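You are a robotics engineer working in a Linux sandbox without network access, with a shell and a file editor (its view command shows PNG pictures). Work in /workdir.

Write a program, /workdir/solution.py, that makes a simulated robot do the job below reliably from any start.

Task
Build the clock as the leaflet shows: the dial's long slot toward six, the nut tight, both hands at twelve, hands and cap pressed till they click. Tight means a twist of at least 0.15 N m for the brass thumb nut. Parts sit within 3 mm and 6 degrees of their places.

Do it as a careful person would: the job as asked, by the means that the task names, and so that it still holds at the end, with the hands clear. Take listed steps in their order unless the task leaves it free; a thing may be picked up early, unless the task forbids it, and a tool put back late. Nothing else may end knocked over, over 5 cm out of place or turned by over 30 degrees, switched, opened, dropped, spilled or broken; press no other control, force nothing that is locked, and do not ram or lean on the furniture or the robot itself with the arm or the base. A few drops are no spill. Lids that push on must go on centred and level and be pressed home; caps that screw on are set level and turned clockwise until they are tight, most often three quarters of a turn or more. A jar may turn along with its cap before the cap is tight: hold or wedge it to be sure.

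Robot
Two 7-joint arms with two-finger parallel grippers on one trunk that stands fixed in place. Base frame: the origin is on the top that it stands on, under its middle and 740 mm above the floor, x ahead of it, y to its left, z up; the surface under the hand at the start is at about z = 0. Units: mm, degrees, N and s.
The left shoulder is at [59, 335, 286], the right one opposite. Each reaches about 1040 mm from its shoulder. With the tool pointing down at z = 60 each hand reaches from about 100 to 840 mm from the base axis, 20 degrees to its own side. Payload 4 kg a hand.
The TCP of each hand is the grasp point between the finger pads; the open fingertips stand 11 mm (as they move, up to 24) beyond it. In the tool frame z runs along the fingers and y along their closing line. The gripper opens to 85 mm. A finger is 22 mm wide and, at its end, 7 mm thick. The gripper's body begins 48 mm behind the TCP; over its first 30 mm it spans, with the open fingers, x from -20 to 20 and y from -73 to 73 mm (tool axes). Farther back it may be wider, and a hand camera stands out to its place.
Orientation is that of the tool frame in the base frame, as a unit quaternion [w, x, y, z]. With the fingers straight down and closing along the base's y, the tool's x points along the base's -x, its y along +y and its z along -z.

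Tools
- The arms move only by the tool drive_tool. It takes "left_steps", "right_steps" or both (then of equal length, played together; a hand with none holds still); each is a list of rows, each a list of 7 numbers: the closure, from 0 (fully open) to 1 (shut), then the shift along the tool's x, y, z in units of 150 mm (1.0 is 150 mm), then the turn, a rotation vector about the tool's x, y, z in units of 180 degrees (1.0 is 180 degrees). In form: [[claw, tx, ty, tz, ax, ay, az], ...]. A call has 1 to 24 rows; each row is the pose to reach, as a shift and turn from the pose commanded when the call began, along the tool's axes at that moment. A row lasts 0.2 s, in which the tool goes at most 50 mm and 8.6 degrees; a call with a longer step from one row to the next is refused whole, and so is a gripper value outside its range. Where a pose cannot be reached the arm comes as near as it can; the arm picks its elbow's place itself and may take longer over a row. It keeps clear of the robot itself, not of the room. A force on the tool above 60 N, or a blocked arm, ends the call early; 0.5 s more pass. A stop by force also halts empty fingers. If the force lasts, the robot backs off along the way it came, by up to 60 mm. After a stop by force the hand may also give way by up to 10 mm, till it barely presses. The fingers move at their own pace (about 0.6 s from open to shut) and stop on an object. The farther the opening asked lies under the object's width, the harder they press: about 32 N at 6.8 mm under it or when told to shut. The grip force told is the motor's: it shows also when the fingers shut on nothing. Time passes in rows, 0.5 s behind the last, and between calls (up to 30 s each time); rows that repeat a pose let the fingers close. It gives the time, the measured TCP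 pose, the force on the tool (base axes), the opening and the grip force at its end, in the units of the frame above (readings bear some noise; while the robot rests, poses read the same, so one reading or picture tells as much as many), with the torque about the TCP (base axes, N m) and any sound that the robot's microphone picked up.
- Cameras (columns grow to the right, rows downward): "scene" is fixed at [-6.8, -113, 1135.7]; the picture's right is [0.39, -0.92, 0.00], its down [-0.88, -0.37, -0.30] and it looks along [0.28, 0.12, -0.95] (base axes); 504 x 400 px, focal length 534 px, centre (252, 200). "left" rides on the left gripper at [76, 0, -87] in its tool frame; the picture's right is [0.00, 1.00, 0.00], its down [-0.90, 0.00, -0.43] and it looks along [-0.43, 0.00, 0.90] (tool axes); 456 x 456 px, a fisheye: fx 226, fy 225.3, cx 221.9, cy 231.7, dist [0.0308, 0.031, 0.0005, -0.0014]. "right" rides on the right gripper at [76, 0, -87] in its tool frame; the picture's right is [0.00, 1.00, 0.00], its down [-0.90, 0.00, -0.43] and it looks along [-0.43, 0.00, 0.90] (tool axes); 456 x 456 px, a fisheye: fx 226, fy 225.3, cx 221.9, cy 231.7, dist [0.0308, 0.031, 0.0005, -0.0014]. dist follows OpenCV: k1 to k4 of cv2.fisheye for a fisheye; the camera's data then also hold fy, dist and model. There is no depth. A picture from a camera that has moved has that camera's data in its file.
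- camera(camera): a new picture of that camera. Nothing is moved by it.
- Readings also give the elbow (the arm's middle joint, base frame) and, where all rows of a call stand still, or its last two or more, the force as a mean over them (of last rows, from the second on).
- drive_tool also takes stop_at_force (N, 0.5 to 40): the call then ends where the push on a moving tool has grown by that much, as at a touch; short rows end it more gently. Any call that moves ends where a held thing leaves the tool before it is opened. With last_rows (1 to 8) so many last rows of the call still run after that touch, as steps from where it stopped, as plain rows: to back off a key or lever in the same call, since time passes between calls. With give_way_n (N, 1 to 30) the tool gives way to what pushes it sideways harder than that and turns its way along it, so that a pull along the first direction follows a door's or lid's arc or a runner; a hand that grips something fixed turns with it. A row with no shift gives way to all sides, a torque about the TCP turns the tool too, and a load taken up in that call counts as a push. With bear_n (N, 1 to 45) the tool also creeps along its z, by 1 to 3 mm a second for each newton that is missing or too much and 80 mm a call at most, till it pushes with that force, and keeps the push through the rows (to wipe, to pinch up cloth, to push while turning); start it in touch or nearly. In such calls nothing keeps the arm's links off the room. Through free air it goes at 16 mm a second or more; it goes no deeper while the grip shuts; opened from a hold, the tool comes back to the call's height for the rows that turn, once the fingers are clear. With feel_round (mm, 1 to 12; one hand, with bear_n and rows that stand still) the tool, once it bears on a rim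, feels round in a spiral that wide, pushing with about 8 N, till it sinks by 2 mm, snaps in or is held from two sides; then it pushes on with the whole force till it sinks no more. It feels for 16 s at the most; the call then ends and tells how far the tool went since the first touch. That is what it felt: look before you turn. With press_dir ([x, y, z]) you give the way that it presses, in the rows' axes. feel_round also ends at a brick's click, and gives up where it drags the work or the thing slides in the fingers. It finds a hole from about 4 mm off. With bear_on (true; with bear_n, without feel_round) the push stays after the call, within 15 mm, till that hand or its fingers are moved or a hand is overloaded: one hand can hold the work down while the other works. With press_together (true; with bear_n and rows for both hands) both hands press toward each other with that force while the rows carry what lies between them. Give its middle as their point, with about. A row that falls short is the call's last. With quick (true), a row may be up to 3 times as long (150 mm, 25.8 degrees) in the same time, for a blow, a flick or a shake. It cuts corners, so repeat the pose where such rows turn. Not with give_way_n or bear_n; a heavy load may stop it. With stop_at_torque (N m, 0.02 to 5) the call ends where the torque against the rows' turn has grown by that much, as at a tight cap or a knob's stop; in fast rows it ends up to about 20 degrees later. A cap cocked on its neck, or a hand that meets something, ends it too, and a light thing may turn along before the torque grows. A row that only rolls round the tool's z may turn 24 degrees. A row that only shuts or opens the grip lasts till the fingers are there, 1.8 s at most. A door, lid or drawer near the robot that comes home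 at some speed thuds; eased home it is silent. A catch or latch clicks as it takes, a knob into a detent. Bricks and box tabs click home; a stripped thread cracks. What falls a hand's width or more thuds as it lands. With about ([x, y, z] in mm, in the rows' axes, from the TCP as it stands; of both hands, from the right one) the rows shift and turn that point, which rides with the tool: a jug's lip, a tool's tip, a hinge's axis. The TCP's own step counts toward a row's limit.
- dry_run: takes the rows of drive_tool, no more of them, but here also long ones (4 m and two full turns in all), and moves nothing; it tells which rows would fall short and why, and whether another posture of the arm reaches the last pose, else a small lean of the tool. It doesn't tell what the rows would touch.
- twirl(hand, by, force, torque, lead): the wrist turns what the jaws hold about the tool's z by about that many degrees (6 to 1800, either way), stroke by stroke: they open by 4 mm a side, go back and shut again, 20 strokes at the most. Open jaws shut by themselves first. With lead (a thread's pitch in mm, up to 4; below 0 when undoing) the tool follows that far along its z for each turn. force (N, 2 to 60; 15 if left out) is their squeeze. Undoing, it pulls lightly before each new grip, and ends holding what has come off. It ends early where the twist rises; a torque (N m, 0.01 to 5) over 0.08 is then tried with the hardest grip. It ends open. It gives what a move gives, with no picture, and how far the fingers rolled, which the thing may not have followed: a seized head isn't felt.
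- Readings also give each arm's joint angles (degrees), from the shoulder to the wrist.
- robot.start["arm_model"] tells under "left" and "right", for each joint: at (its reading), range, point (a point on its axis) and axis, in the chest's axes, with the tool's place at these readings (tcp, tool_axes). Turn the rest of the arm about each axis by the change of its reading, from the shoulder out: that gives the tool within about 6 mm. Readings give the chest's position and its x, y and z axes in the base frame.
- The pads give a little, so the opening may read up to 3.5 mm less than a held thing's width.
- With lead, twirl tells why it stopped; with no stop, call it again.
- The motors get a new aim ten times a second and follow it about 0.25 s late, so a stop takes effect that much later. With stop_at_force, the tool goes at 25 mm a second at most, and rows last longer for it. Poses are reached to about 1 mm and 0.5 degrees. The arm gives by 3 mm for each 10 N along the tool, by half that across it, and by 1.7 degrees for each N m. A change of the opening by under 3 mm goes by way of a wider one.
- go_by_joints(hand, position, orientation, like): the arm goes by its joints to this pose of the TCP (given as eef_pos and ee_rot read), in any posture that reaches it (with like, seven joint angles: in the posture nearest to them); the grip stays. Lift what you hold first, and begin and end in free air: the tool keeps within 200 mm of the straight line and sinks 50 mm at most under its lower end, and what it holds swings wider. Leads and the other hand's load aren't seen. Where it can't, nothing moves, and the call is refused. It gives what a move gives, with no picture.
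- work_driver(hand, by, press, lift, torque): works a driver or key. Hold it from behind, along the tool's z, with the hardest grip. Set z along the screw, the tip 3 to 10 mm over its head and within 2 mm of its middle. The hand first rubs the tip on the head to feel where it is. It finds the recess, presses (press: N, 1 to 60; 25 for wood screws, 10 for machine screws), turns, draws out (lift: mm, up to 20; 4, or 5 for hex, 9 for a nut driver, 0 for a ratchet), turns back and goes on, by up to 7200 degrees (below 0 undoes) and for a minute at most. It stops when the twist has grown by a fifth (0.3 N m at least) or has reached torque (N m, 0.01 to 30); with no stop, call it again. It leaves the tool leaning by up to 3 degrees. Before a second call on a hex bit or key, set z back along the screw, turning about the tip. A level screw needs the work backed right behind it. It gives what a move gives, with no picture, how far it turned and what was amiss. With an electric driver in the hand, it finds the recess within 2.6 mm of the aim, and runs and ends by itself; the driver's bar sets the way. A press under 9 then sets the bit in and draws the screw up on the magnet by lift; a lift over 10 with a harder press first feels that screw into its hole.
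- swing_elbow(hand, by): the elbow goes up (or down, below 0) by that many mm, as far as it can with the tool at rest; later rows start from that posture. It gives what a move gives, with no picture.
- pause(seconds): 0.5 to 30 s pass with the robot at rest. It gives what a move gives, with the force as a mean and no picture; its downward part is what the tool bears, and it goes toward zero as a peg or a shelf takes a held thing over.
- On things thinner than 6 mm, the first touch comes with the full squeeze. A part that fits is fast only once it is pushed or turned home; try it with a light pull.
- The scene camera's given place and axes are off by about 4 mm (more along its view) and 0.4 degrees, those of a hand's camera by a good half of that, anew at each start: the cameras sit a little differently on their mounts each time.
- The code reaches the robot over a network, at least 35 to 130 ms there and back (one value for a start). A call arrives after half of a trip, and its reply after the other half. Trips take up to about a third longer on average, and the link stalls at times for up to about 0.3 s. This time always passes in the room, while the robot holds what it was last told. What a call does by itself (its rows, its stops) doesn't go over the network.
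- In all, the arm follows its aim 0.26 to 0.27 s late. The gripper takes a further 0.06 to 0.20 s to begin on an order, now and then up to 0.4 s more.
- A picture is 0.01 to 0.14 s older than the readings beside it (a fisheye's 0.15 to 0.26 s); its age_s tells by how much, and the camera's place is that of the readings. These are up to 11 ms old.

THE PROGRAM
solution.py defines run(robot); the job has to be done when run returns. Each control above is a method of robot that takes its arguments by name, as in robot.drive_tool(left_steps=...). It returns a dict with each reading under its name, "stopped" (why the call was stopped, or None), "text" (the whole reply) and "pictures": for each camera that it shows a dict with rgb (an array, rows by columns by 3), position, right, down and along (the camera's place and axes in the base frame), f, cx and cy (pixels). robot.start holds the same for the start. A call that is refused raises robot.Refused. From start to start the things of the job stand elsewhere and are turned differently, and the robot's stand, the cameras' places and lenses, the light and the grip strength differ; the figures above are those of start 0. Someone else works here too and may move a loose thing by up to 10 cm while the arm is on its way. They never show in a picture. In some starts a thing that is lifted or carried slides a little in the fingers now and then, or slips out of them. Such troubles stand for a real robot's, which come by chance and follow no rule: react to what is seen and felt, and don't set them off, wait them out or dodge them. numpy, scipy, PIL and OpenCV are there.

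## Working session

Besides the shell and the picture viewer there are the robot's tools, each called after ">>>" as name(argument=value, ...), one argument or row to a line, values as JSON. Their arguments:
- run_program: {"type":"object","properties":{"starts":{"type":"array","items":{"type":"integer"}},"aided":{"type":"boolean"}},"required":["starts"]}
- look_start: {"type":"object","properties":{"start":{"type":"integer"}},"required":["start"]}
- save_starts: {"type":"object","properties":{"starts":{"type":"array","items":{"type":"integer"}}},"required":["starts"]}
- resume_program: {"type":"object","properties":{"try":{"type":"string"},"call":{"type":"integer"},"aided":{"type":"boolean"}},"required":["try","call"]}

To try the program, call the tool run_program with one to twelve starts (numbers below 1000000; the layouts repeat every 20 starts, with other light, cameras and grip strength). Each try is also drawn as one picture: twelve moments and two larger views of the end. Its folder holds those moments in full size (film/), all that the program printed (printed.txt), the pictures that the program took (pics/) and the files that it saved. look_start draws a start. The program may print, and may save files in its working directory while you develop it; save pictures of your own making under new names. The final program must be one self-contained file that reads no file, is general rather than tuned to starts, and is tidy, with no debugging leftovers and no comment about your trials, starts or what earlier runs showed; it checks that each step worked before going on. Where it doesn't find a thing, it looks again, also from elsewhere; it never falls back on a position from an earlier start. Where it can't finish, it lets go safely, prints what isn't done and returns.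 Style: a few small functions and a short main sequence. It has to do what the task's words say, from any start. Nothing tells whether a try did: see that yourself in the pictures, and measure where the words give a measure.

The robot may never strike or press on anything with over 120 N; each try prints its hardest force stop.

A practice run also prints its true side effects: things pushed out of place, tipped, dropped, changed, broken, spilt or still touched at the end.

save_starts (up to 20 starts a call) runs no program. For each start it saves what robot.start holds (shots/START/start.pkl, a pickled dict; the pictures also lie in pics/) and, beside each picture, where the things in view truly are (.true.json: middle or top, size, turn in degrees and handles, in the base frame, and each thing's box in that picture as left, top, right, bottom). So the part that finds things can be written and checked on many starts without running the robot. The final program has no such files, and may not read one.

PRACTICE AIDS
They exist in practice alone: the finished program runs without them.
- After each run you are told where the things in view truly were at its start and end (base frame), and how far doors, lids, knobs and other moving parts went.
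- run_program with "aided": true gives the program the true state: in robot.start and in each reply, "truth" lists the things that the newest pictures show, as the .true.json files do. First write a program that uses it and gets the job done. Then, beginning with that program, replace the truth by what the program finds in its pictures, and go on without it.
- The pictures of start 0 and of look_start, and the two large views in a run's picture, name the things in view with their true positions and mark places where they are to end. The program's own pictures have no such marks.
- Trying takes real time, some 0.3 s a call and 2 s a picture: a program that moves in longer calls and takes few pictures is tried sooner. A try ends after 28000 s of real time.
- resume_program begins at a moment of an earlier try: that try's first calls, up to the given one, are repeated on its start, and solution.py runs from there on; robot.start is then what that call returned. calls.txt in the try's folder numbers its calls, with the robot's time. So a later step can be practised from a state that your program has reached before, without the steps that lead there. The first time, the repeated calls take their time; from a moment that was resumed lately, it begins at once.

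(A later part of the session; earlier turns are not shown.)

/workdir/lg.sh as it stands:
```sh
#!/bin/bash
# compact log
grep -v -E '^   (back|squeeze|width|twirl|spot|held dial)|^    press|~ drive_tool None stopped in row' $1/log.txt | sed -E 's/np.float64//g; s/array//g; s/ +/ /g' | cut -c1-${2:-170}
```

>>> run_program(
  starts=[120,121,122,123,124,125,126,127,128,129],
)

```text
start 120: the program ran to its end; ended at 1436 s after 721 calls; force stops 0; side effects: none; picture: runs/057_start120/film.png
truly, at the start (base frame, mm): oak clock back middle [266.0, -74.0, 33.0], turned -98.0 degrees; orange glass bead middle [374.0, 393.0, 10.0], turned -69.0 degrees; green glass bead middle [416.0, 334.0, 10.0], turned 152.0 degrees; green glass bead middle [120.0, 146.0, 10.0], turned 112.0 degrees; blue glass bead middle [445.0, 139.0, 19.0], turned -90.0 degrees; green glass bead middle [209.0, 229.0, 10.0], turned 162.0 degrees; green glass bead middle [486.0, 57.0, 10.0], turned 160.0 degrees; blue glass bead middle [387.0, 271.0, 19.0], turned -90.0 degrees; green glass bead middle [208.0, 138.0, 10.0], turned 48.0 degrees; green glass bead middle [307.0, 329.0, 10.0], turned -13.0 degrees; blue glass bead middle [193.0, 288.0, 10.0], turned 42.0 degrees; green glass bead middle [247.0, 332.0, 10.0], turned 88.0 degrees; green glass bead middle [288.0, 391.0, 10.0], turned 4.0 degrees; sand dollar dial middle [413.0, -395.0, 38.0], turned -90.0 degrees; brass thumb nut middle [429.0, -253.0, 17.0], turned 113.0 degrees; short hour hand middle [363.0, -539.0, 3.0], turned 39.0 degrees
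truly, at the end (base frame, mm): oak clock back middle [265.0, -73.0, 33.0], turned -99.0 degrees; orange glass bead middle [351.0, -86.0, 25.0], turned -123.0 degrees; green glass bead middle [289.0, -164.0, 25.0], turned 158.0 degrees; green glass bead middle [191.0, -149.0, 25.0], turned -93.0 degrees; blue glass bead middle [154.0, -57.0, 25.0], turned 82.0 degrees; green glass bead middle [332.0, -134.0, 25.0], turned -42.0 degrees; green glass bead middle [175.0, -10.0, 25.0], turned 121.0 degrees; blue glass bead middle [238.0, -170.0, 25.0], turned -173.0 degrees; green glass bead middle [160.0, -108.0, 25.0], turned 41.0 degrees; green glass bead middle [345.0, -35.0, 25.0], turned -171.0 degrees; blue glass bead middle [268.0, 27.0, 25.0], turned -41.0 degrees; green glass bead middle [315.0, 6.0, 25.0], turned 49.0 degrees; green glass bead middle [216.0, 21.0, 25.0], turned -110.0 degrees; sand dollar dial middle [253.0, -72.0, 36.0], turned -99.0 degrees; brass thumb nut middle [253.0, -72.0, 42.0], turned 174.0 degrees; short hour hand middle [274.0, -74.0, 51.0], turned -97.0 degrees
Trouble: the green bead is not in the fingers. [cpu 79]
The clock is built. [cpu 165]

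start 121: the program ran to its end; ended at 1726 s after 841 calls; force stops 0; side effects: none; picture: runs/057_start121/film.png
truly, at the start (base frame, mm): oak clock back middle [364.0, -130.0, 33.0], turned -90.0 degrees; orange glass bead middle [281.0, 268.0, 10.0], turned -90.0 degrees; green glass bead middle [387.0, 330.0, 10.0], turned -101.0 degrees; green glass bead middle [502.0, 49.0, 10.0], turned 97.0 degrees; blue glass bead middle [290.0, 22.0, 10.0], turned 100.0 degrees; green glass bead middle [445.0, 299.0, 10.0], turned -24.0 degrees; green glass bead middle [487.0, 228.0, 10.0], turned -174.0 degrees; blue glass bead middle [493.0, 127.0, 10.0], turned 166.0 degrees; green glass bead middle [190.0, 117.0, 10.0], turned -33.0 degrees; green glass bead middle [398.0, 23.0, 10.0], turned 55.0 degrees; blue glass bead middle [332.0, 310.0, 10.0], turned -69.0 degrees; green glass bead middle [228.0, 144.0, 10.0], turned -100.0 degrees; green glass bead middle [260.0, 349.0, 10.0], turned 73.0 degrees; sand dollar dial middle [395.0, -438.0, 38.0], turned -92.0 degrees; brass thumb nut middle [367.0, -314.0, 17.0], turned -153.0 degrees; short hour hand middle [229.0, -595.0, 3.0], turned -55.0 degrees
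truly, at the end (base frame, mm): oak clock back middle [306.0, -154.0, 33.0], turned -91.0 degrees; orange glass bead middle [393.0, -156.0, 25.0], turned -166.0 degrees; green glass bead middle [208.0, -101.0, 25.0], turned 2.0 degrees; green glass bead middle [205.0, -202.0, 25.0], turned 126.0 degrees; blue glass bead middle [193.0, -151.0, 25.0], turned 8.0 degrees; green glass bead middle [344.0, -69.0, 25.0], turned -176.0 degrees; green glass bead middle [381.0, -106.0, 25.0], turned -145.0 degrees; blue glass bead middle [296.0, -55.0, 25.0], turned -105.0 degrees; green glass bead middle [341.0, -241.0, 25.0], turned -35.0 degrees; green glass bead middle [242.0, -239.0, 25.0], turned 39.0 degrees; blue glass bead middle [291.0, -253.0, 25.0], turned -175.0 degrees; green glass bead middle [378.0, -206.0, 25.0], turned 33.0 degrees; green glass bead middle [245.0, -66.0, 25.0], turned 86.0 degrees; sand dollar dial middle [294.0, -155.0, 36.0], turned -91.0 degrees; brass thumb nut middle [293.0, -154.0, 42.0], turned -160.0 degrees; short hour hand middle [314.0, -154.0, 51.0], turned -91.0 degrees
Trouble: no cap is to be found. [cpu 147]
The clock is built. [cpu 169]

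start 122: the program ran to its end; ended at 1513 s after 753 calls; force stops 0; side effects: none; picture: runs/057_start122/film.png
truly, at the start (base frame, mm): oak clock back middle [281.0, -96.0, 33.0], turned 95.0 degrees; orange glass bead middle [117.0, 194.0, 10.0], turned 146.0 degrees; green glass bead middle [313.0, 79.0, 10.0], turned 105.0 degrees; green glass bead middle [240.0, 331.0, 10.0], turned 58.0 degrees; blue glass bead middle [187.0, 78.0, 9.0], turned 173.0 degrees; green glass bead middle [406.0, 87.0, 10.0], turned -146.0 degrees; green glass bead middle [167.0, 146.0, 10.0], turned -88.0 degrees; blue glass bead middle [395.0, 371.0, 10.0], turned 89.0 degrees; green glass bead middle [368.0, 333.0, 10.0], turned -171.0 degrees; green glass bead middle [198.0, 329.0, 10.0], turned -37.0 degrees; blue glass bead middle [324.0, 350.0, 10.0], turned 169.0 degrees; green glass bead middle [165.0, 283.0, 10.0], turned 154.0 degrees; green glass bead middle [365.0, 68.0, 10.0], turned -3.0 degrees; sand dollar dial middle [363.0, -395.0, 38.0], turned -90.0 degrees; brass thumb nut middle [301.0, -296.0, 17.0], turned -28.0 degrees; short hour hand middle [239.0, -445.0, 15.0], turned 93.0 degrees
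truly, at the end (base frame, mm): oak clock back middle [277.0, -93.0, 33.0], turned 94.0 degrees; orange glass bead middle [190.0, -99.0, 25.0], turned 180.0 degrees; green glass bead middle [380.0, -136.0, 25.0], turned 139.0 degrees; green glass bead middle [234.0, -10.0, 25.0], turned 78.0 degrees; blue glass bead middle [297.0, -191.0, 25.0], turned 100.0 degrees; green glass bead middle [208.0, -148.0, 25.0], turned 22.0 degrees; green glass bead middle [372.0, -36.0, 25.0], turned 127.0 degrees; blue glass bead middle [390.0, -85.0, 25.0], turned -87.0 degrees; green glass bead middle [332.0, -1.0, 25.0], turned 165.0 degrees; green glass bead middle [246.0, -181.0, 25.0], turned 73.0 degrees; blue glass bead middle [281.0, 8.0, 25.0], turned -126.0 degrees; green glass bead middle [200.0, -48.0, 25.0], turned 130.0 degrees; green glass bead middle [346.0, -175.0, 25.0], turned 137.0 degrees; sand dollar dial middle [289.0, -92.0, 36.0], turned 93.0 degrees; brass thumb nut middle [290.0, -92.0, 42.0], turned -2.0 degrees; short hour hand middle [269.0, -93.0, 51.0], turned 94.0 degrees
Trouble: the green bead is not in the fingers. [cpu 87]
The clock is built. [cpu 172]

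start 123: the program ran to its end; ended at 1323 s after 680 calls; force stops 0; side effects: none; picture: runs/057_start123/film.png
truly, at the start (base frame, mm): oak clock back middle [364.0, -130.0, 33.0], turned -90.0 degrees; orange glass bead middle [285.0, 20.0, 10.0], turned 171.0 degrees; green glass bead middle [211.0, 302.0, 10.0], turned 0.0 degrees; green glass bead middle [402.0, 289.0, 10.0], turned -163.0 degrees; blue glass bead middle [298.0, 297.0, 10.0], turned -129.0 degrees; green glass bead middle [493.0, 83.0, 10.0], turned 169.0 degrees; green glass bead middle [482.0, 46.0, 10.0], turned -18.0 degrees; blue glass bead middle [388.0, 155.0, 19.0], turned 113.0 degrees; green glass bead middle [139.0, 97.0, 10.0], turned -29.0 degrees; green glass bead middle [347.0, 309.0, 10.0], turned 102.0 degrees; blue glass bead middle [430.0, 39.0, 10.0], turned 26.0 degrees; green glass bead middle [175.0, -102.0, 10.0], turned 9.0 degrees; green glass bead middle [178.0, -36.0, 10.0], turned -46.0 degrees; sand dollar dial middle [415.0, -438.0, 38.0], turned -89.0 degrees; brass thumb nut middle [354.0, -319.0, 17.0], turned 67.0 degrees; short hour hand middle [140.0, -456.0, 3.0], turned -47.0 degrees
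truly, at the end (base frame, mm): oak clock back middle [363.0, -131.0, 33.0], turned -90.0 degrees; orange glass bead middle [451.0, -131.0, 25.0], turned 96.0 degrees; green glass bead middle [264.0, -180.0, 25.0], turned 45.0 degrees; green glass bead middle [301.0, -45.0, 25.0], turned -43.0 degrees; blue glass bead middle [251.0, -131.0, 25.0], turned -128.0 degrees; green glass bead middle [264.0, -80.0, 25.0], turned -42.0 degrees; green glass bead middle [438.0, -82.0, 25.0], turned -137.0 degrees; blue glass bead middle [351.0, -231.0, 25.0], turned -141.0 degrees; green glass bead middle [300.0, -218.0, 25.0], turned -13.0 degrees; green glass bead middle [401.0, -46.0, 25.0], turned -137.0 degrees; blue glass bead middle [352.0, -31.0, 25.0], turned -155.0 degrees; green glass bead middle [400.0, -218.0, 25.0], turned 53.0 degrees; green glass bead middle [436.0, -182.0, 25.0], turned -152.0 degrees; sand dollar dial middle [350.0, -131.0, 36.0], turned -90.0 degrees; brass thumb nut middle [351.0, -131.0, 42.0], turned 108.0 degrees; short hour hand middle [372.0, -131.0, 51.0], turned -90.0 degrees
The clock is built. [cpu 131]

start 124: the program ran to its end; ended at 1459 s after 705 calls; force stops 0; side effects: none; picture: runs/057_start124/film.png
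truly, at the start (base frame, mm): oak clock back middle [314.0, -80.0, 33.0], turned -90.0 degrees; orange glass bead middle [138.0, 174.0, 10.0], turned 95.0 degrees; green glass bead middle [182.0, 75.0, 10.0], turned 146.0 degrees; green glass bead middle [95.0, -120.0, 10.0], turned 4.0 degrees; blue glass bead middle [169.0, 180.0, 9.0], turned 97.0 degrees; green glass bead middle [358.0, 74.0, 10.0], turned -65.0 degrees; green glass bead middle [138.0, 301.0, 10.0], turned 138.0 degrees; blue glass bead middle [359.0, 382.0, 10.0], turned -68.0 degrees; green glass bead middle [240.0, 331.0, 10.0], turned -124.0 degrees; green glass bead middle [299.0, 330.0, 10.0], turned -84.0 degrees; blue glass bead middle [144.0, 246.0, 10.0], turned 47.0 degrees; green glass bead middle [427.0, 73.0, 10.0], turned 118.0 degrees; green glass bead middle [115.0, 91.0, 10.0], turned 14.0 degrees; sand dollar dial middle [370.0, -376.0, 38.0], turned -90.0 degrees; brass thumb nut middle [323.0, -263.0, 17.0], turned -112.0 degrees; short hour hand middle [194.0, -511.0, 3.0], turned 99.0 degrees
truly, at the end (base frame, mm): oak clock back middle [314.0, -78.0, 33.0], turned -90.0 degrees; orange glass bead middle [402.0, -79.0, 25.0], turned -99.0 degrees; green glass bead middle [215.0, -128.0, 25.0], turned -66.0 degrees; green glass bead middle [252.0, 9.0, 25.0], turned 4.0 degrees; blue glass bead middle [302.0, 21.0, 25.0], turned 141.0 degrees; green glass bead middle [388.0, -29.0, 25.0], turned -96.0 degrees; green glass bead middle [216.0, -29.0, 25.0], turned 125.0 degrees; blue glass bead middle [201.0, -79.0, 25.0], turned 67.0 degrees; green glass bead middle [351.0, -165.0, 25.0], turned -93.0 degrees; green glass bead middle [251.0, -165.0, 25.0], turned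 36.0 degrees; blue glass bead middle [302.0, -178.0, 25.0], turned -177.0 degrees; green glass bead middle [352.0, 8.0, 25.0], turned 164.0 degrees; green glass bead middle [388.0, -128.0, 25.0], turned -1.0 degrees; sand dollar dial middle [302.0, -77.0, 36.0], turned -91.0 degrees; brass thumb nut middle [302.0, -78.0, 42.0], turned -165.0 degrees; short hour hand middle [323.0, -78.0, 51.0], turned -90.0 degrees
Trouble: the cap slipped in the fingers. [cpu 151]
The clock is built. [cpu 161]

start 125: the program ran to its end; ended at 1557 s after 750 calls; force stops 0; side effects: none; picture: runs/057_start125/film.png
truly, at the start (base frame, mm): oak clock back middle [314.0, -46.0, 33.0], turned -90.0 degrees; orange glass bead middle [141.0, 257.0, 10.0], turned 162.0 degrees; green glass bead middle [266.0, 383.0, 10.0], turned 86.0 degrees; green glass bead middle [152.0, 307.0, 10.0], turned -87.0 degrees; blue glass bead middle [468.0, 160.0, 9.0], turned -109.0 degrees; green glass bead middle [154.0, 373.0, 10.0], turned -138.0 degrees; green glass bead middle [362.0, 442.0, 10.0], turned 63.0 degrees; blue glass bead middle [417.0, 398.0, 10.0], turned 68.0 degrees; green glass bead middle [369.0, 387.0, 10.0], turned -175.0 degrees; green glass bead middle [141.0, 136.0, 10.0], turned -57.0 degrees; blue glass bead middle [275.0, 120.0, 10.0], turned 93.0 degrees; green glass bead middle [146.0, 73.0, 10.0], turned -81.0 degrees; green glass bead middle [159.0, 198.0, 10.0], turned -90.0 degrees; sand dollar dial middle [363.0, -345.0, 38.0], turned -90.0 degrees; brass thumb nut middle [292.0, -259.0, 17.0], turned 22.0 degrees; short hour hand middle [250.0, -396.0, 15.0], turned -164.0 degrees
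truly, at the end (base frame, mm): oak clock back middle [315.0, -45.0, 33.0], turned -90.0 degrees; orange glass bead middle [403.0, -44.0, 25.0], turned -65.0 degrees; green glass bead middle [388.0, 6.0, 25.0], turned 108.0 degrees; green glass bead middle [217.0, -96.0, 25.0], turned -55.0 degrees; blue glass bead middle [302.0, 55.0, 25.0], turned -9.0 degrees; green glass bead middle [216.0, 4.0, 25.0], turned 88.0 degrees; green glass bead middle [352.0, 41.0, 25.0], turned 139.0 degrees; blue glass bead middle [203.0, -47.0, 25.0], turned -126.0 degrees; green glass bead middle [252.0, 41.0, 25.0], turned 19.0 degrees; green glass bead middle [390.0, -94.0, 25.0], turned -59.0 degrees; blue glass bead middle [304.0, -145.0, 25.0], turned 64.0 degrees; green glass bead middle [353.0, -131.0, 25.0], turned -125.0 degrees; green glass bead middle [253.0, -132.0, 25.0], turned -28.0 degrees; sand dollar dial middle [303.0, -45.0, 36.0], turned -90.0 degrees; brass thumb nut middle [303.0, -45.0, 42.0], turned -26.0 degrees; short hour hand middle [324.0, -45.0, 51.0], turned -90.0 degrees
The clock is built. [cpu 172]

start 126: the program ran to its end; ended at 529 s after 269 calls; force stops 0; side effects: none; picture: runs/057_start126/film.png
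truly, at the start (base frame, mm): oak clock back middle [264.0, -130.0, 33.0], turned -90.0 degrees; orange glass bead middle [97.0, 171.0, 10.0], turned 165.0 degrees; green glass bead middle [347.0, 292.0, 10.0], turned 4.0 degrees; green glass bead middle [88.0, 222.0, 10.0], turned -158.0 degrees; blue glass bead middle [310.0, 25.0, 10.0], turned 37.0 degrees; green glass bead middle [76.0, 52.0, 10.0], turned -1.0 degrees; green glass bead middle [82.0, 102.0, 10.0], turned 142.0 degrees; blue glass bead middle [125.0, 127.0, 10.0], turned -165.0 degrees; green glass bead middle [169.0, 298.0, 10.0], turned 178.0 degrees; green glass bead middle [172.0, 222.0, 19.0], turned 104.0 degrees; blue glass bead middle [93.0, -144.0, 10.0], turned 79.0 degrees; green glass bead middle [396.0, 152.0, 10.0], turned -177.0 degrees; sand dollar dial middle [313.0, -445.0, 38.0], turned -90.0 degrees; brass thumb nut middle [369.0, -288.0, 11.0], turned 69.0 degrees; short hour hand middle [134.0, -567.0, 3.0], turned -139.0 degrees; long minute hand middle [267.0, -325.0, 15.0], turned -114.0 degrees
truly, at the end (base frame, mm): oak clock back middle [264.0, -130.0, 33.0], turned -90.0 degrees; orange glass bead middle [97.0, 171.0, 10.0], turned 165.0 degrees; green glass bead middle [347.0, 292.0, 10.0], turned 4.0 degrees; green glass bead middle [88.0, 222.0, 10.0], turned -158.0 degrees; blue glass bead middle [310.0, 25.0, 10.0], turned 37.0 degrees; green glass bead middle [76.0, 52.0, 10.0], turned -1.0 degrees; green glass bead middle [82.0, 102.0, 10.0], turned 142.0 degrees; blue glass bead middle [125.0, 127.0, 10.0], turned -165.0 degrees; green glass bead middle [169.0, 298.0, 10.0], turned 178.0 degrees; green glass bead middle [172.0, 222.0, 19.0], turned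 104.0 degrees; blue glass bead middle [93.0, -144.0, 10.0], turned 79.0 degrees; green glass bead middle [-27.0, 224.0, 10.0], turned -145.0 degrees; green glass bead middle [396.0, 152.0, 10.0], turned -177.0 degrees; sand dollar dial middle [250.0, -161.0, 55.0], turned -83.0 degrees; brass thumb nut middle [369.0, -288.0, 11.0], turned 69.0 degrees; short hour hand middle [134.0, -567.0, 3.0], turned -139.0 degrees
Trouble: the dial slipped from the hands. [cpu 14]
Trouble: the right hand cannot get there. [cpu 24]
Trouble: the right hand cannot get there. [cpu 34]
Trouble: the right hand cannot get there. [cpu 44]
Trouble: the right hand cannot get there. [cpu 54]
Trouble: the right hand cannot get there. [cpu 63]
Trouble: the right hand cannot get there. [cpu 74]
Not done: the dial on the shaft, the long slot toward six, the nut on the thread, the nut tight, the orange bead at 12, the blue bead at 3, the blue bead at 6, the blue bead at 9, the green bead at 1, the green bead at 2, the green bead at 4, the green bead at 5, the green bead at 7, the green bead at 8, the green bead at 10, the green bead at 11, the hour hand, the minute hand, the cap. [cpu 74]

start 127: the program ran to its end; ended at 1850 s after 1023 calls; force stops 0; side effects: none; picture: runs/057_start127/film.png
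truly, at the start (base frame, mm): oak clock back middle [364.0, -180.0, 33.0], turned -90.0 degrees; orange glass bead middle [399.0, 226.0, 10.0], turned -86.0 degrees; green glass bead middle [494.0, 242.0, 10.0], turned -143.0 degrees; green glass bead middle [453.0, 278.0, 10.0], turned 84.0 degrees; blue glass bead middle [202.0, -20.0, 10.0], turned -146.0 degrees; green glass bead middle [183.0, -169.0, 10.0], turned -50.0 degrees; green glass bead middle [309.0, -32.0, 10.0], turned -99.0 degrees; blue glass bead middle [254.0, 214.0, 10.0], turned -176.0 degrees; green glass bead middle [245.0, -21.0, 10.0], turned -105.0 degrees; green glass bead middle [188.0, 58.0, 10.0], turned 102.0 degrees; blue glass bead middle [362.0, 290.0, 10.0], turned 75.0 degrees; green glass bead middle [286.0, 252.0, 10.0], turned -129.0 degrees; green glass bead middle [183.0, -85.0, 10.0], turned 84.0 degrees; sand dollar dial middle [413.0, -495.0, 38.0], turned -90.0 degrees; brass thumb nut middle [472.0, -376.0, 17.0], turned -45.0 degrees; short hour hand middle [308.0, -595.0, 15.0], turned 180.0 degrees
truly, at the end (base frame, mm): oak clock back middle [362.0, -179.0, 33.0], turned -90.0 degrees; orange glass bead middle [449.0, -179.0, 25.0], turned -175.0 degrees; green glass bead middle [399.0, -93.0, 25.0], turned -88.0 degrees; green glass bead middle [437.0, -129.0, 25.0], turned -37.0 degrees; blue glass bead middle [349.0, -279.0, 25.0], turned 97.0 degrees; green glass bead middle [436.0, -230.0, 25.0], turned -141.0 degrees; green glass bead middle [299.0, -266.0, 25.0], turned 50.0 degrees; blue glass bead middle [350.0, -79.0, 25.0], turned 169.0 degrees; green glass bead middle [399.0, -265.0, 25.0], turned -104.0 degrees; green glass bead middle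 [264.0, -129.0, 25.0], turned -18.0 degrees; blue glass bead middle [249.0, -179.0, 25.0], turned -74.0 degrees; green glass bead middle [300.0, -92.0, 25.0], turned -115.0 degrees; green glass bead middle [263.0, -229.0, 25.0], turned 85.0 degrees; sand dollar dial middle [350.0, -180.0, 36.0], turned -90.0 degrees; brass thumb nut middle [350.0, -179.0, 42.0], turned -21.0 degrees; short hour hand middle [371.0, -179.0, 51.0], turned -91.0 degrees
Trouble: the blue bead does not go into its socket. [cpu 43]
Trouble: the fingers met something beside the blue bead. [cpu 59]
Trouble: the cap does not go over its shaft. [cpu 169]
The clock is built. [cpu 181]

start 128: the program ran to its end; ended at 6548 s after 1339 calls; force stops 0; side effects: none; picture: runs/057_start128/film.png
truly, at the start (base frame, mm): oak clock back middle [261.0, -144.0, 33.0], turned -93.0 degrees; orange glass bead middle [239.0, 284.0, 9.0], turned 172.0 degrees; green glass bead middle [289.0, 283.0, 10.0], turned -111.0 degrees; green glass bead middle [270.0, 20.0, 9.0], turned -166.0 degrees; blue glass bead middle [406.0, 249.0, 9.0], turned 72.0 degrees; green glass bead middle [129.0, 226.0, 10.0], turned -9.0 degrees; blue glass bead middle [202.0, 21.0, 9.0], turned 170.0 degrees; green glass bead middle [275.0, 331.0, 10.0], turned 162.0 degrees; green glass bead middle [79.0, 72.0, 10.0], turned 172.0 degrees; blue glass bead middle [178.0, 337.0, 10.0], turned 9.0 degrees; green glass bead middle [155.0, 289.0, 10.0], turned 178.0 degrees; green glass bead middle [106.0, 17.0, 10.0], turned 3.0 degrees; sand dollar dial middle [313.0, -445.0, 38.0], turned -90.0 degrees; brass thumb nut middle [307.0, -353.0, 17.0], turned -4.0 degrees; short hour hand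 middle [196.0, -580.0, 3.0], turned -61.0 degrees; long minute hand middle [187.0, -388.0, 15.0], turned -172.0 degrees
truly, at the end (base frame, mm): oak clock back middle [254.0, -131.0, 33.0], turned -94.0 degrees; orange glass bead middle [239.0, 284.0, 9.0], turned 172.0 degrees; green glass bead middle [289.0, 283.0, 10.0], turned -111.0 degrees; green glass bead middle [320.0, 8.0, 9.0], turned -161.0 degrees; blue glass bead middle [406.0, 249.0, 9.0], turned 72.0 degrees; green glass bead middle [129.0, 226.0, 10.0], turned -9.0 degrees; green glass bead middle [-17.0, 175.0, 10.0], turned -58.0 degrees; blue glass bead middle [202.0, 21.0, 9.0], turned 170.0 degrees; green glass bead middle [275.0, 331.0, 10.0], turned 162.0 degrees; green glass bead middle [79.0, 72.0, 10.0], turned 172.0 degrees; blue glass bead middle [178.0, 337.0, 10.0], turned 9.0 degrees; green glass bead middle [155.0, 289.0, 10.0], turned 178.0 degrees; green glass bead middle [106.0, 17.0, 10.0], turned 3.0 degrees; sand dollar dial middle [242.0, -131.0, 36.0], turned -93.0 degrees; brass thumb nut middle [241.0, -130.0, 43.0], turned -155.0 degrees; short hour hand middle [196.0, -580.0, 3.0], turned -61.0 degrees
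Trouble: the nut slipped in the fingers. [cpu 37]
Trouble: the nut does not come tight. [cpu 59]
Trouble: the nut does not come tight. [cpu 76]
Trouble: the nut does not come tight. [cpu 93]
Trouble: the nut does not come tight. [cpu 109]
Trouble: the nut does not come tight. [cpu 125]
Trouble: the nut does not come tight. [cpu 141]
Trouble: the nut does not come tight. [cpu 155]
Not done: the nut tight, the orange bead at 12, the blue bead at 3, the blue bead at 6, the blue bead at 9, the green bead at 1, the green bead at 2, the green bead at 4, the green bead at 5, the green bead at 7, the green bead at 8, the green bead at 10, the green bead at 11, the hour hand, the minute hand, the cap. [cpu 155]

start 129: the program ran to its end; ended at 1261 s after 630 calls; force stops 0; side effects: none; picture: runs/057_start129/film.png
truly, at the start (base frame, mm): oak clock back middle [364.0, -130.0, 33.0], turned -90.0 degrees; orange glass bead middle [197.0, 205.0, 10.0], turned -125.0 degrees; green glass bead middle [442.0, 46.0, 10.0], turned 55.0 degrees; green glass bead middle [176.0, -165.0, 10.0], turned -58.0 degrees; blue glass bead middle [254.0, 22.0, 10.0], turned -102.0 degrees; green glass bead middle [255.0, 278.0, 10.0], turned -17.0 degrees; green glass bead middle [167.0, 60.0, 10.0], turned -149.0 degrees; blue glass bead middle [351.0, 298.0, 10.0], turned 30.0 degrees; green glass bead middle [205.0, 90.0, 10.0], turned -179.0 degrees; green glass bead middle [482.0, 318.0, 10.0], turned 87.0 degrees; blue glass bead middle [298.0, 345.0, 10.0], turned -173.0 degrees; green glass bead middle [386.0, 34.0, 10.0], turned 80.0 degrees; green glass bead middle [412.0, 294.0, 10.0], turned 113.0 degrees; sand dollar dial middle [410.0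, -460.0, 38.0], turned -93.0 degrees; brass thumb nut middle [383.0, -369.0, 17.0], turned 38.0 degrees; short hour hand middle [279.0, -488.0, 15.0], turned 171.0 degrees
truly, at the end (base frame, mm): oak clock back middle [363.0, -130.0, 33.0], turned -90.0 degrees; orange glass bead middle [450.0, -130.0, 25.0], turned 55.0 degrees; green glass bead middle [400.0, -44.0, 25.0], turned -155.0 degrees; green glass bead middle [437.0, -81.0, 25.0], turned -42.0 degrees; blue glass bead middle [251.0, -131.0, 25.0], turned -161.0 degrees; green glass bead middle [400.0, -217.0, 25.0], turned -2.0 degrees; green glass bead middle [264.0, -81.0, 25.0], turned 91.0 degrees; blue glass bead middle [351.0, -230.0, 25.0], turned -45.0 degrees; green glass bead middle [263.0, -180.0, 25.0], turned -164.0 degrees; green glass bead middle [300.0, -216.0, 25.0], turned -33.0 degrees; blue glass bead middle [349.0, -31.0, 25.0], turned 171.0 degrees; green glass bead middle [437.0, -180.0, 25.0], turned -26.0 degrees; green glass bead middle [301.0, -44.0, 25.0], turned 23.0 degrees; sand dollar dial middle [351.0, -131.0, 36.0], turned -89.0 degrees; brass thumb nut middle [350.0, -130.0, 42.0], turned 96.0 degrees; short hour hand middle [371.0, -131.0, 51.0], turned -90.0 degrees
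The clock is built. [cpu 131]
```

```bash
cd /workdir; for s in 126 128 121 127; do mkdir -p data/057_start$s; cp -r runs/057_start$s/{pics,log.txt,calls.txt} data/057_start$s/; done; du -sh data; cut -c1-200 runs/057_start126/log.txt | head -90
```

```text
974M	data
   spot (array([ 312., -442.,   36.]), np.float64(0.0)) 3.29
   cal right [0.65, -0.83, -7.92, -0.59, 0.03, -0.0] [ 250.9 -129.1] -0.3 0.9 0.51
   cal left [1.46, -0.14, 1.09, -0.1, -0.12, -0.01] [ 250.1 -129.7] 0.1 0.76 0.48
== done finding the parts 69.7
   spot (array([ 315., -445.,   36.]), np.float64(0.0)) 1.74
   dial [ 313.8 -443.6   35.9] 0.0 0.3 0.74
   cradle [array([105.,  15.]), array([285.,  15.])] 20.0
   closing 1.5 1.4 [0.1 0.5 0.2] [ 0.  -1.  -0.8]
   closing 0.8 -0.1 [-0.3  0.4 -0.1] [-0.8  0.4  0.3]
   closing 0.1 -1.0 [-0.3 -0.1  0.1] [-0.4  0.9  0.7]
   closing -0.6 0.3 [ 0.1 -0.4 -0.3] [ 0.5 -0.6  0.1]
   closing -1.3 1.7 [0.4 0.3 0. ] [ 0.7 -1.4  0.6]
   closing -2.0 4.6 [-0.6  2.6  0.7] [ 0.1 -2.  -0.2]
   closing -2.7 6.4 [-1.3  3.5  0. ] [ 1.7 -2.3  0. ]
   closing -3.4 10.0 [-1.6  4.   0.4] [ 2.  -5.4 -0.5]
   closing -4.1 13.8 [-2.   6.8  0.3] [ 2.5 -6.3 -0.2]
   squeeze 10.5
   squeeze 13.8
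   squeeze 10.1
   squeeze 8.8
   squeeze 11.3
   squeeze 11.7
   squeeze 12.2
   squeeze 0.0
Trouble: the dial slipped from the hands.
   spot (array([ 252., -158.,   48.]), np.float64(0.0)) 1.17
   spot (array([ 252. , -161.9,   45.9]), np.float64(24.0)) 1.58
   dial [ 250.3 -159.5   53. ] 5.5 25.3 0.87
   cradle [array([140.,  22.]), array([335.,   0.])] -5.353498262533776
Trouble: the right hand cannot get there.
   spot (array([ 252., -158.,   48.]), np.float64(0.0)) 0.99
   spot (array([ 252. , -161.9,   45.9]), np.float64(24.0)) 1.53
   dial [ 250.2 -159.4   53.4] 5.5 25.4 0.85
   cradle [array([140.,  22.]), array([340.,   0.])] -5.364396621223875
Trouble: the right hand cannot get there.
   spot (array([ 252., -154.,   48.]), np.float64(0.0)) 1.03
   spot (array([ 249. , -160.6,   44.7]), np.float64(24.0)) 1.51
   dial [ 250.  -159.3   52.6] 5.4 25.1 0.92
   cradle [array([140.,  22.]), array([340.,   0.])] -5.311750937563573
Trouble: the right hand cannot get there.
   spot (array([ 248., -150.,   48.]), np.float64(0.0)) 1.47
   spot (array([ 248. , -159.3,   43.5]), np.float64(24.0)) 1.47
   dial [ 248.6 -160.5   53.3] 5.2 25.6 0.81
   cradle [array([140.,  22.]), array([340.,   0.])] -5.112217147676063
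Trouble: the right hand cannot get there.
   spot (array([ 252., -162.,   48.]), np.float64(0.0)) 1.17
   spot (array([ 252. , -160.4,   48.3]), np.float64(24.0)) 1.69
   dial [ 250.1 -159.3   53. ] 5.5 25.4 0.85
   cradle [array([140.,  22.]), array([340.,   0.])] -5.3922460625707345
Trouble: the right hand cannot get there.
   spot (array([ 248., -150.,   48.]), np.float64(0.0)) 0.86
   spot (array([ 251. , -159.3,   43.5]), np.float64(24.0)) 1.48
   dial [ 248.9 -160.    53.2] 5.3 25.1 0.81
   cradle [array([135.,  22.]), array([335.,   0.])] -5.1852192423421
Trouble: the right hand cannot get there.
Not done: the dial on the shaft, the long slot toward six, the nut on the thread, the nut tight, the orange bead at 12, the blue bead at 3, the blue bead at 6, the blue bead at 9, the green bead at 1,
```

```bash
cd /workdir; bash lg.sh runs/057_start128 190 | sed -n '1,400p' | awk '/done the long slot/{f=1} f' | head -110; grep -c twirl runs/057_start128/log.txt; grep twirl runs/057_start128/log.txt | head -40 | cut -c1-200
```

```text
== done the long slot toward six 207.5
 saw nut right [ 304. -348. 10.] (([ 306.6, -352.3, 13.5]), (0.0)) [(0.0, 0.93, 0.88)]
 pick right lean 15.0 yaw 15.0 cost 4.5
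 down right [370. -20. 1.5] tilt 0.0 lean 15.0
 saw nut right [370. -20. 8.] (([368.5, -20.9, 0.4]), (0.0)) [(0.0, 0.88, 0.83)]
 pick left lean 0.0 yaw 15.0 cost 0.3
 ~ go_by_joints None stopped (left hand): the held thing left the tool; the commanded pose 
Trouble: the nut slipped in the fingers.
 on shaft nut [-3.5 -0.2 52.7] -0.0 0.31 -0.01
 saw nut left [271. -31. 28.] (([271.6, -29.8, 21.4]), (0.0)) [(0.0, 0.53, 0.71), (20.0, 0.52, 0.75), (24.0, 0.45, 0.74), (38.0, 0.41, 0.73)]
 pick left lean 0.0 yaw -45.0 cost 0.4
 held nut [-0.6 0.1 -0. ] [-0. -0. -0.] 0.8
 lower [0. 0.] 1.6 (([ 0.1, -0.1]), ([0.8, 2. , 0.7]))
 on shaft nut [-0.3 0.6 39.5] 0.0 0.57 0.51
== done the nut on the thread 431.1
 on shaft nut [-0. 0.6 37.1] -0.0 0.85 0.57
 on shaft nut [ 0. 0.4 38.8] 0.0 0.85 0.57
 on shaft nut [-0.2 0.1 38.2] 0.0 0.79 0.53
 on shaft nut [-0.3 0.4 38.4] -0.0 0.88 0.58
 on shaft nut [ 0.7 -0.6 36.2] 0.0 0.89 0.54
 on shaft nut [-0.3 -0.6 38.1] -0.0 0.88 0.52
 on shaft nut [ 0.1 0.5 38.6] 0.0 0.87 0.58
 on shaft nut [ 0.3 0.1 38.5] -0.0 0.91 0.54
 on shaft nut [-0.7 -0.6 37.3] 0.0 0.91 0.55
 on shaft nut [-0.6 -0.4 38.6] -0.0 0.88 0.58
Trouble: the nut does not come tight.
 on shaft nut [ 0.4 0.2 38.2] -0.0 0.88 0.56
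 on shaft nut [ 0. 0.2 37.7] -0.0 0.9 0.56
 on shaft nut [-0. 0.3 39.2] 0.0 0.92 0.58
 on shaft nut [-0.3 -0. 39.3] -0.0 0.88 0.54
 on shaft nut [-0.3 -0. 37.9] 0.0 0.82 0.57
 on shaft nut [-0.4 0.4 38.9] 0.0 0.91 0.57
 on shaft nut [ 0.3 1. 38. ] 0.0 0.5 0.48
 on shaft nut [-0.8 -0.3 39.6] 0.0 0.88 0.59
 on shaft nut [ 0.1 0.1 38.8] -0.0 0.76 0.57
 on shaft nut [-0.2 -0.6 39. ] 0.0 0.87 0.58
Trouble: the nut does not come tight.
 on shaft nut [-0.6 0.5 38.4] -0.0 0.93 0.56
 on shaft nut [-0.2 0.5 38.1] 0.0 0.87 0.57
 on shaft nut [ 0.2 0.1 38.9] -0.0 0.89 0.56
 on shaft nut [-0.3 0.6 38. ] 0.0 0.91 0.57
 on shaft nut [ 0.2 0.3 36.7] 0.0 0.91 0.56
 on shaft nut [-0.5 -0.4 38.5] 0.0 0.86 0.57
 on shaft nut [-0.2 -1.2 39.8] -0.0 0.91 0.57
 on shaft nut [-0.6 0.2 38.9] 0.0 0.91 0.57
 on shaft nut [-0.5 0.2 39.5] -0.0 0.85 0.57
 on shaft nut [ 0.1 -0.2 39.9] 0.0 0.86 0.56
Trouble: the nut does not come tight.
 on shaft nut [-0. 0.3 38.2] 0.0 0.92 0.55
 on shaft nut [ 0.4 -0.3 38. ] 0.0 0.91 0.56
 on shaft nut [ 0.2 0.4 37.8] 0.0 0.73 0.54
 on shaft nut [-0.2 -0. 38.4] 0.0 0.94 0.58
 on shaft nut [-0.2 -0.2 37.6] 0.0 0.87 0.56
 on shaft nut [ 0.1 0.5 37.6] 0.0 0.87 0.56
 on shaft nut [ 0.2 -0.1 38.9] 0.0 0.93 0.59
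 on shaft nut [-0.1 0.5 37.7] -0.0 0.85 0.54
 on shaft nut [-0.2 -0.5 39.2] 0.0 0.94 0.59
 on shaft nut [-0.7 -1. 38.8] -0.0 0.56 0.53
Trouble: the nut does not come tight.
 on shaft nut [-0.9 -0.6 38.1] -0.0 0.79 0.55
 on shaft nut [-0.3 -0.4 36.5] -0.0 0.87 0.58
 on shaft nut [-0.4 0.4 38.6] -0.0 0.82 0.55
 on shaft nut [-0.7 0.1 37.8] 0.0 0.78 0.56
 on shaft nut [-0.5 -0.4 38. ] -0.0 0.66 0.52
 on shaft nut [-0. 1.1 37.8] -0.0 0.61 0.51
 on shaft nut [ 0. -0.1 38.1] 0.0 0.92 0.59
 on shaft nut [-0. 0.4 38.3] -0.0 0.86 0.56
 on shaft nut [-0.6 0. 38.4] 0.0 0.91 0.58
 on shaft nut [ 0.1 -0.9 38.3] -0.0 0.85 0.56
Trouble: the nut does not come tight.
 on shaft nut [-0.6 -0.2 38.6] -0.0 0.94 0.57
 on shaft nut [-0.5 0.3 38.6] 0.0 0.93 0.56
 on shaft nut [-0.8 0.3 37.5] -0.0 0.93 0.57
 on shaft nut [-0.1 0.7 37.6] -0.0 0.87 0.53
 on shaft nut [-0.5 0.1 38.7] 0.0 0.57 0.54
 on shaft nut [ 0.1 0.4 36.2] 0.0 0.78 0.55
 on shaft nut [-0.2 0.5 37.7] -0.0 0.62 0.5
 on shaft nut [-0.3 0.2 39. ] 0.0 0.88 0.57
 on shaft nut [-1.4 0.3 35.3] 0.0 0.72 0.54
 on shaft nut [-0.3 -0.3 36.7] -0.0 0.82 0.55
Trouble: the nut does not come tight.
 on shaft nut [ 0.2 0.2 38.2] -0.0 0.95 0.56
 on shaft nut [ 0.6 -0.6 37.2] 0.0 0.85 0.55
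 on shaft nut [-0.1 -0.5 38.5] -0.0 0.92 0.58
 on shaft nut [ 0.1 0.5 37.4] 0.0 0.93 0.56
 on shaft nut [-0.1 0.2 37.5] 0.0 0.91 0.55
 on shaft nut [ 0. -0.2 38.8] 0.0 0.91 0.58
 on shaft nut [-0.2 0. 37.7] -0.0 0.59 0.54
 on shaft nut [-0.2 -0.5 36.9] -0.0 0.79 0.55
 on shaft nut [-0.4 -0.6 38.9] -0.0 0.9 0.56
 on shaft nut [-0.6 0.1 37.6] -0.0 0.62 0.54
Trouble: the nut does not come tight.
Not done: the nut tight, the orange bead at 12, the blue bead at 3, the blue bead at 6, the blue bead at 9, the green bead at 1, the green bead at 2, the green bead at 4, the green bead at 5
146
   twirl [ 248.9 -142.5   72.9] [ 0.  0. -0.] None
   twirl [ 249.5 -144.1   64.1] [-0. -0. -0.] None
   twirl [ 248.2 -143.2   63.9] [-0. -0.  0.] None
   twirl [ 248.9 -143.2   65.9] [0. 0. 0.] None
   twirl [ 248.4 -142.2   66.2] [ 0. -0. -0.] None
   twirl [ 248.4 -143.5   64. ] [ 0. -0.  0.] None
   twirl [ 248.  -142.7   63.6] [0. 0. 0.] None
   twirl [ 248.4 -142.9   64.9] [ 0.  0. -0.] None
   twirl [ 248.9 -142.4   64.4] [0. 0. 0.] None
   twirl [ 248.7 -142.9   63.2] [ 0. -0.  0.] None
   twirl [ 247.9 -142.5   63.3] [-0.1  0.  -0. ] None
   twirl [ 247.7 -143.5   65.3] [ 0.  0. -0.] None
   twirl [ 248.7 -142.2   65.3] [-0.  0. -0.] None
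   twirl [ 248.2 -141.5   64.8] [ 0. -0. -0.] None
   twirl [ 248.7 -142.1   65.5] [-0.  0.  0.] None
   twirl [ 248.5 -142.2   64.9] [0. 0. 0.] None
   twirl [ 248.8 -142.1   64.5] [-0.  0. -0.] None
   twirl [ 248.4 -142.3   63.9] [ 0. -0. -0.] None
   twirl [ 248.  -141.9   63.8] [-0. -0.  0.] None
   twirl [ 248.  -141.4   64.7] [-0.  0. -0.] None
   twirl [ 249.  -141.2   64.3] [-0.  0.  0.] None
   twirl [ 247.9 -142.7   64.4] [-0.  0. -0.] None
   twirl [ 248.7 -141.9   64.5] [0. 0. 0.] None
   twirl [ 248.1 -141.    64.6] [-0. -0.  0.] None
   twirl [ 248.4 -140.7   65.4] [ 0.  0. -0.] None
   twirl [ 247.6 -140.7   66.5] [-0.  0. -0.] None
   twirl [ 247.6 -140.6   66.5] [ 0.1 -0.  -0. ] None
   twirl [ 247.8 -140.7   64.1] [-0.  0.  0.] None
   twirl [ 247.7 -140.4   64.4] [0.1 0.  0. ] None
   twirl [ 248.  -140.8   64.4] [ 0.  0. -0.] None
   twirl [ 249.  -140.9   64.4] [-0.  0.  0.] None
   twirl [ 248.8 -139.5   64.4] [-0. -0. -0.] None
   twirl [ 248.4 -139.3   64.5] [-0.  0.  0.] None
   twirl [ 247.9 -140.    64.1] [ 0. -0. -0.] None
   twirl [ 249.1 -139.5   62.9] [ 0. -0.  0.] None
   twirl [ 248.6 -139.9   63. ] [ 0.  0. -0.] None
   twirl [ 248.7 -139.8   66.1] [-0.  0.  0.] None
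   twirl [ 249.  -140.2   66.6] [0. 0. 0.] None
   twirl [ 249.2 -139.7   65.5] [ 0. -0.  0.] None
   twirl [ 250.  -139.4   64.9] [ 0. -0.  0.] None
```

```bash
cd /workdir; grep -n -A14 "saw nut left \[271" runs/057_start128/log.txt | cut -c1-200; grep -n -E " (3[3-9][0-9]|4[0-3][0-9])\.[0-9] s" runs/057_start128/calls.txt | awk '{printf "%s %s %s | ", $1,$2,$4}'; echo; ls runs/057_start128/pics | grep png | sort -n | sed -n '28,75p' | tr '\n' ' '; cat dd.py | head -60; cat mont.py
```

```text
56:   saw nut left [271. -31.  28.] (array([271.6, -29.8,  21.4]), np.float64(0.0)) [(0.0, 0.53, 0.71), (20.0, 0.52, 0.75), (24.0, 0.45, 0.74), (38.0, 0.41, 0.73)]
57-   pick left lean 0.0 yaw -45.0 cost 0.4
58-   width 23.0 23.2
59-   back [ 249.1 -144.8] -3.2 0.98
60-   held nut [-0.6  0.1 -0. ] [-0. -0. -0.] 0.8
61-   lower [0. 0.] 1.6 (array([ 0.1, -0.1]), array([0.8, 2. , 0.7]))
62-   twirl [ 248.9 -142.5   72.9] [ 0.  0. -0.] None
63-   back [ 250.8 -143.5] -3.5 0.56
64-   on shaft nut [-0.3  0.6 39.5] 0.0 0.57 0.51
65-== done the nut on the thread 431.1
66-   back [ 249.6 -142.9] -3.3 0.67
67-   on shaft nut [-0.   0.6 37.1] -0.0 0.85 0.57
68-   twirl [ 249.5 -144.1   64.1] [-0. -0. -0.] None
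69-   twirl [ 248.2 -143.2   63.9] [-0. -0.  0.] None
70-   back [ 248.5 -143. ] -3.5 0.75
177:177 331.8 go_by_joints | 178:178 331.8 camera | 179:179 334.4 go_by_joints | 180:180 334.5 camera | 181:181 337.3 drive_tool | 182:182 337.4 camera | 183:183 343.0 go_by_joints | 184:184 343.1 camera | 185:185 352.9 go_by_joints | 186:186 356.4 go_by_joints | 187:187 358.2 go_by_joints | 188:188 358.2 camera | 189:189 360.3 drive_tool | 190:190 360.3 camera | 191:191 362.3 go_by_joints | 192:192 363.6 go_by_joints | 193:193 363.6 camera | 194:194 365.3 drive_tool | 195:195 365.4 camera | 196:196 368.3 drive_tool | 197:197 369.3 drive_tool | 198:198 370.8 drive_tool | 199:199 373.8 drive_tool | 200:200 375.0 drive_tool | 201:201 376.7 drive_tool | 202:202 378.2 go_by_joints | 203:203 379.2 go_by_joints | 204:204 379.2 camera | 205:205 380.3 drive_tool | 206:206 381.1 drive_tool | 207:207 386.4 drive_tool | 208:208 389.8 drive_tool | 209:209 390.8 drive_tool | 210:210 391.6 drive_tool | 211:211 423.2 twirl | 212:212 424.2 drive_tool | 213:213 425.8 drive_tool | 214:214 427.2 go_by_joints | 215:215 428.2 go_by_joints | 216:216 428.2 camera | 217:217 431.1 go_by_joints | 218:218 431.2 camera | 219:219 432.7 drive_tool | 220:220 432.7 camera | 221:221 434.5 drive_tool | 222:222 434.6 camera | 223:223 435.6 drive_tool | 224:224 436.8 go_by_joints | 225:225 437.8 go_by_joints | 
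121_left.png 124_left.png 126_left.png 128_left.png 130_left.png 143_left.png 145_left.png 152_right.png 156_right.png 175_right.png 178_right.png 200_left.png 203_left.png 205_left.png 207_left.png 213_right.png 215_right.png 217_right.png 219_right.png 224_left.png 226_left.png 229_left.png 231_left.png 241_left.png 254_left.png 256_left.png 258_left.png 260_left.png 273_left.png 275_left.png 288_left.png 291_left.png 304_left.png 307_left.png 320_left.png 322_left.png 334_left.png 337_left.png 350_left.png 353_left.png 365_left.png 367_left.png 379_left.png 382_left.png 394_left.png 397_left.png 413_left.png 415_left.png import json,glob,numpy as np
from PIL import Image, ImageDraw
from lib import *
from mont import mont
np.set_printoptions(precision=2,suppress=True,linewidth=160)
CAMF=np.eye(4); CAMF[:3,3]=CAMERA; CAMF[:3,:3]=np.array([[0,1,0],[-.9026,0,-.4305],[-.4305,0,.9026]]).T
def loadpic(f,mount=None,width=85):
    c=json.load(open(f[:-4]+'.json')); c['rgb']=np.array(Image.open(f).convert('RGB'))
    g=colour_gains({'rgb':np.array(Image.open(sorted(glob.glob(f.rsplit('/',1)[0]+'/00*_'+f.split('_')[-1]))[0]).convert('RGB'))})
    v=View(c,g,np.zeros(6) if mount is None else mount,None,width); v.tool=v.given@inverse(CAMF); v.file=f; return v
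def run9(s):
    d=f'data/009_start{s}'; log=json.load(open(d+'/log.json')); fs=sorted(glob.glob(d+'/pics/*.png'))[3:]
    assert len(fs)==len(log)
    M={'left':np.zeros(6),'right':np.zeros(6)}; out=[]
    for f,l in zip(fs,log):
        v=loadpic(f,M[l[1]]); v.tag,v.arm,v.target,v.tool=l[0],l[1],np.array(l[3]),np.array(l[4]); v.width=85 if v.tag in('over','cal','dial') else 32; out.append(v)
    return out
def img(v): return Image.fromarray(np.clip(v.rgb if hasattr(v,'rgb') else v,0,255).astype(np.uint8))
def overlay(v,pts,scale=2,crop=None,col='red'):
    im=img(v); 
    if crop is None: crop=(0,0,im.width,im.height)
    im=im.crop(crop); im=im.resize((im.width*scale,im.height*scale),Image.BICUBIC); D=ImageDraw.Draw(im)
    for p,c in (pts if isinstance(pts,list) else [(pts,col)]):
        for x,y in np.reshape(p,(-1,2)):
            x=(x+.5-crop[0])*scale;y=(y+.5-crop[1])*scale; D.point([x,y],fill=c); D.point([x+1,y],fill=c)
    return im
def around(v,p,half):
    u=v.project(np.array(p,float)).round().astype(int); return (u[0]-half,u[1]-half,u[0]+half,u[1]+half)
import pickle
class Fake:
    def __init__(s,n):
        s.start=pickle.load(open(f'shots/{n}/start.pkl','rb'))
        s.sh={'reply':s.start}; s.L=Arm(s,'left',s.sh); s.R=Arm(s,'right',s.sh)
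def truth(n):
    out={}
    for f in glob.glob(f'shots/{n}/pics/*.true.json'):
        for t in [x for x in json.load(open(f)).values() if isinstance(x,list)][0]: out[(t['name'],tuple(t['centre']))]=t
    return list(out.values())
def tfind(T,key): return [t for t in T if key in t['name']][0]
def backof(T):
    t=tfind(T,'oak'); yaw=t['yaw']+90; return np.array([*t['centre'][:2],22])-12.5*heading(yaw),yaw
def calibrate(views,back): return fit_pose(views, back_outline, back, (*FLAT, 3, 3, 3, 0.25, 0.25, 0.1), reaches=(8, 6, 4, 2, 1.5))
def cal9(s):
    V=run9(s); out={}
    for arm in('left','right'):
        C=[v for v in V if v.arm==arm and v.tag=='cal']; B=[spot_back(v) for v in C]
        C=[v for v,b in zip(C,B) if b is not None and norm(b[:2,3]-B[-1][:2,3])<15]
        b,q=calibrate(C,B[-1]); b,m=turned_to_twelve(C,b); out[arm]=(b,q,m)
    return V,out
KD=dict(orange=ORANGE,blue=BLUE_BEAD,green=GREEN,nut=NUT,cap=CAP,hour=HOUR,minute=MINUTE)
def showfit(v,k,at,half=26,scale=4,near=None):
    if at is None: return overlay(v,[],scale,around(v,near,half))
    return overlay(v,[(v.project(apply(at,k.outline(v,at)[0])),'cyan')],scale,around(v,apply(at,(k.points.max(0)+k.points.min(0))/2),half))
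import re
def views_of(d,width=30):
    M={a:np.array(eval(m)) for a,m in re.findall(r'cal (\w+) (\[[^\]]*\])',open(d+'/log.txt').read())}
    V=[loadpic(f,M['left' if 'left' in f else 'right'],width) for f in sorted(glob.glob(d+'/pics/*.png'),key=lambda f:int(f.split('/')[-1].split('_')[0])) if 'scene' not in f]
    for v in V: v.n=int(v.file.split('/')[-1].split('_')[0])
    return V
def tri(obs):
import sys
from PIL import Image
def mont(files,out,cols,scale=1,crop=None):
    ims=[Image.open(f).convert('RGB') if isinstance(f,str) else f for f in files]
    if crop: ims=[i.crop(crop) for i in ims]
    ims=[i.resize((int(i.width*scale),int(i.height*scale)),Image.LANCZOS) for i in ims]
    w=max(i.width for i in ims);h=max(i.height for i in ims)
    M=Image.new('RGB',(w*cols,h*((len(ims)+cols-1)//cols)))
    for k,i in enumerate(ims): M.paste(i,(w*(k%cols),h*(k//cols)))
    M.save(out)
if __name__=='__main__':
    mont(sys.argv[4:],sys.argv[1],int(sys.argv[2]),float(sys.argv[3]))
```

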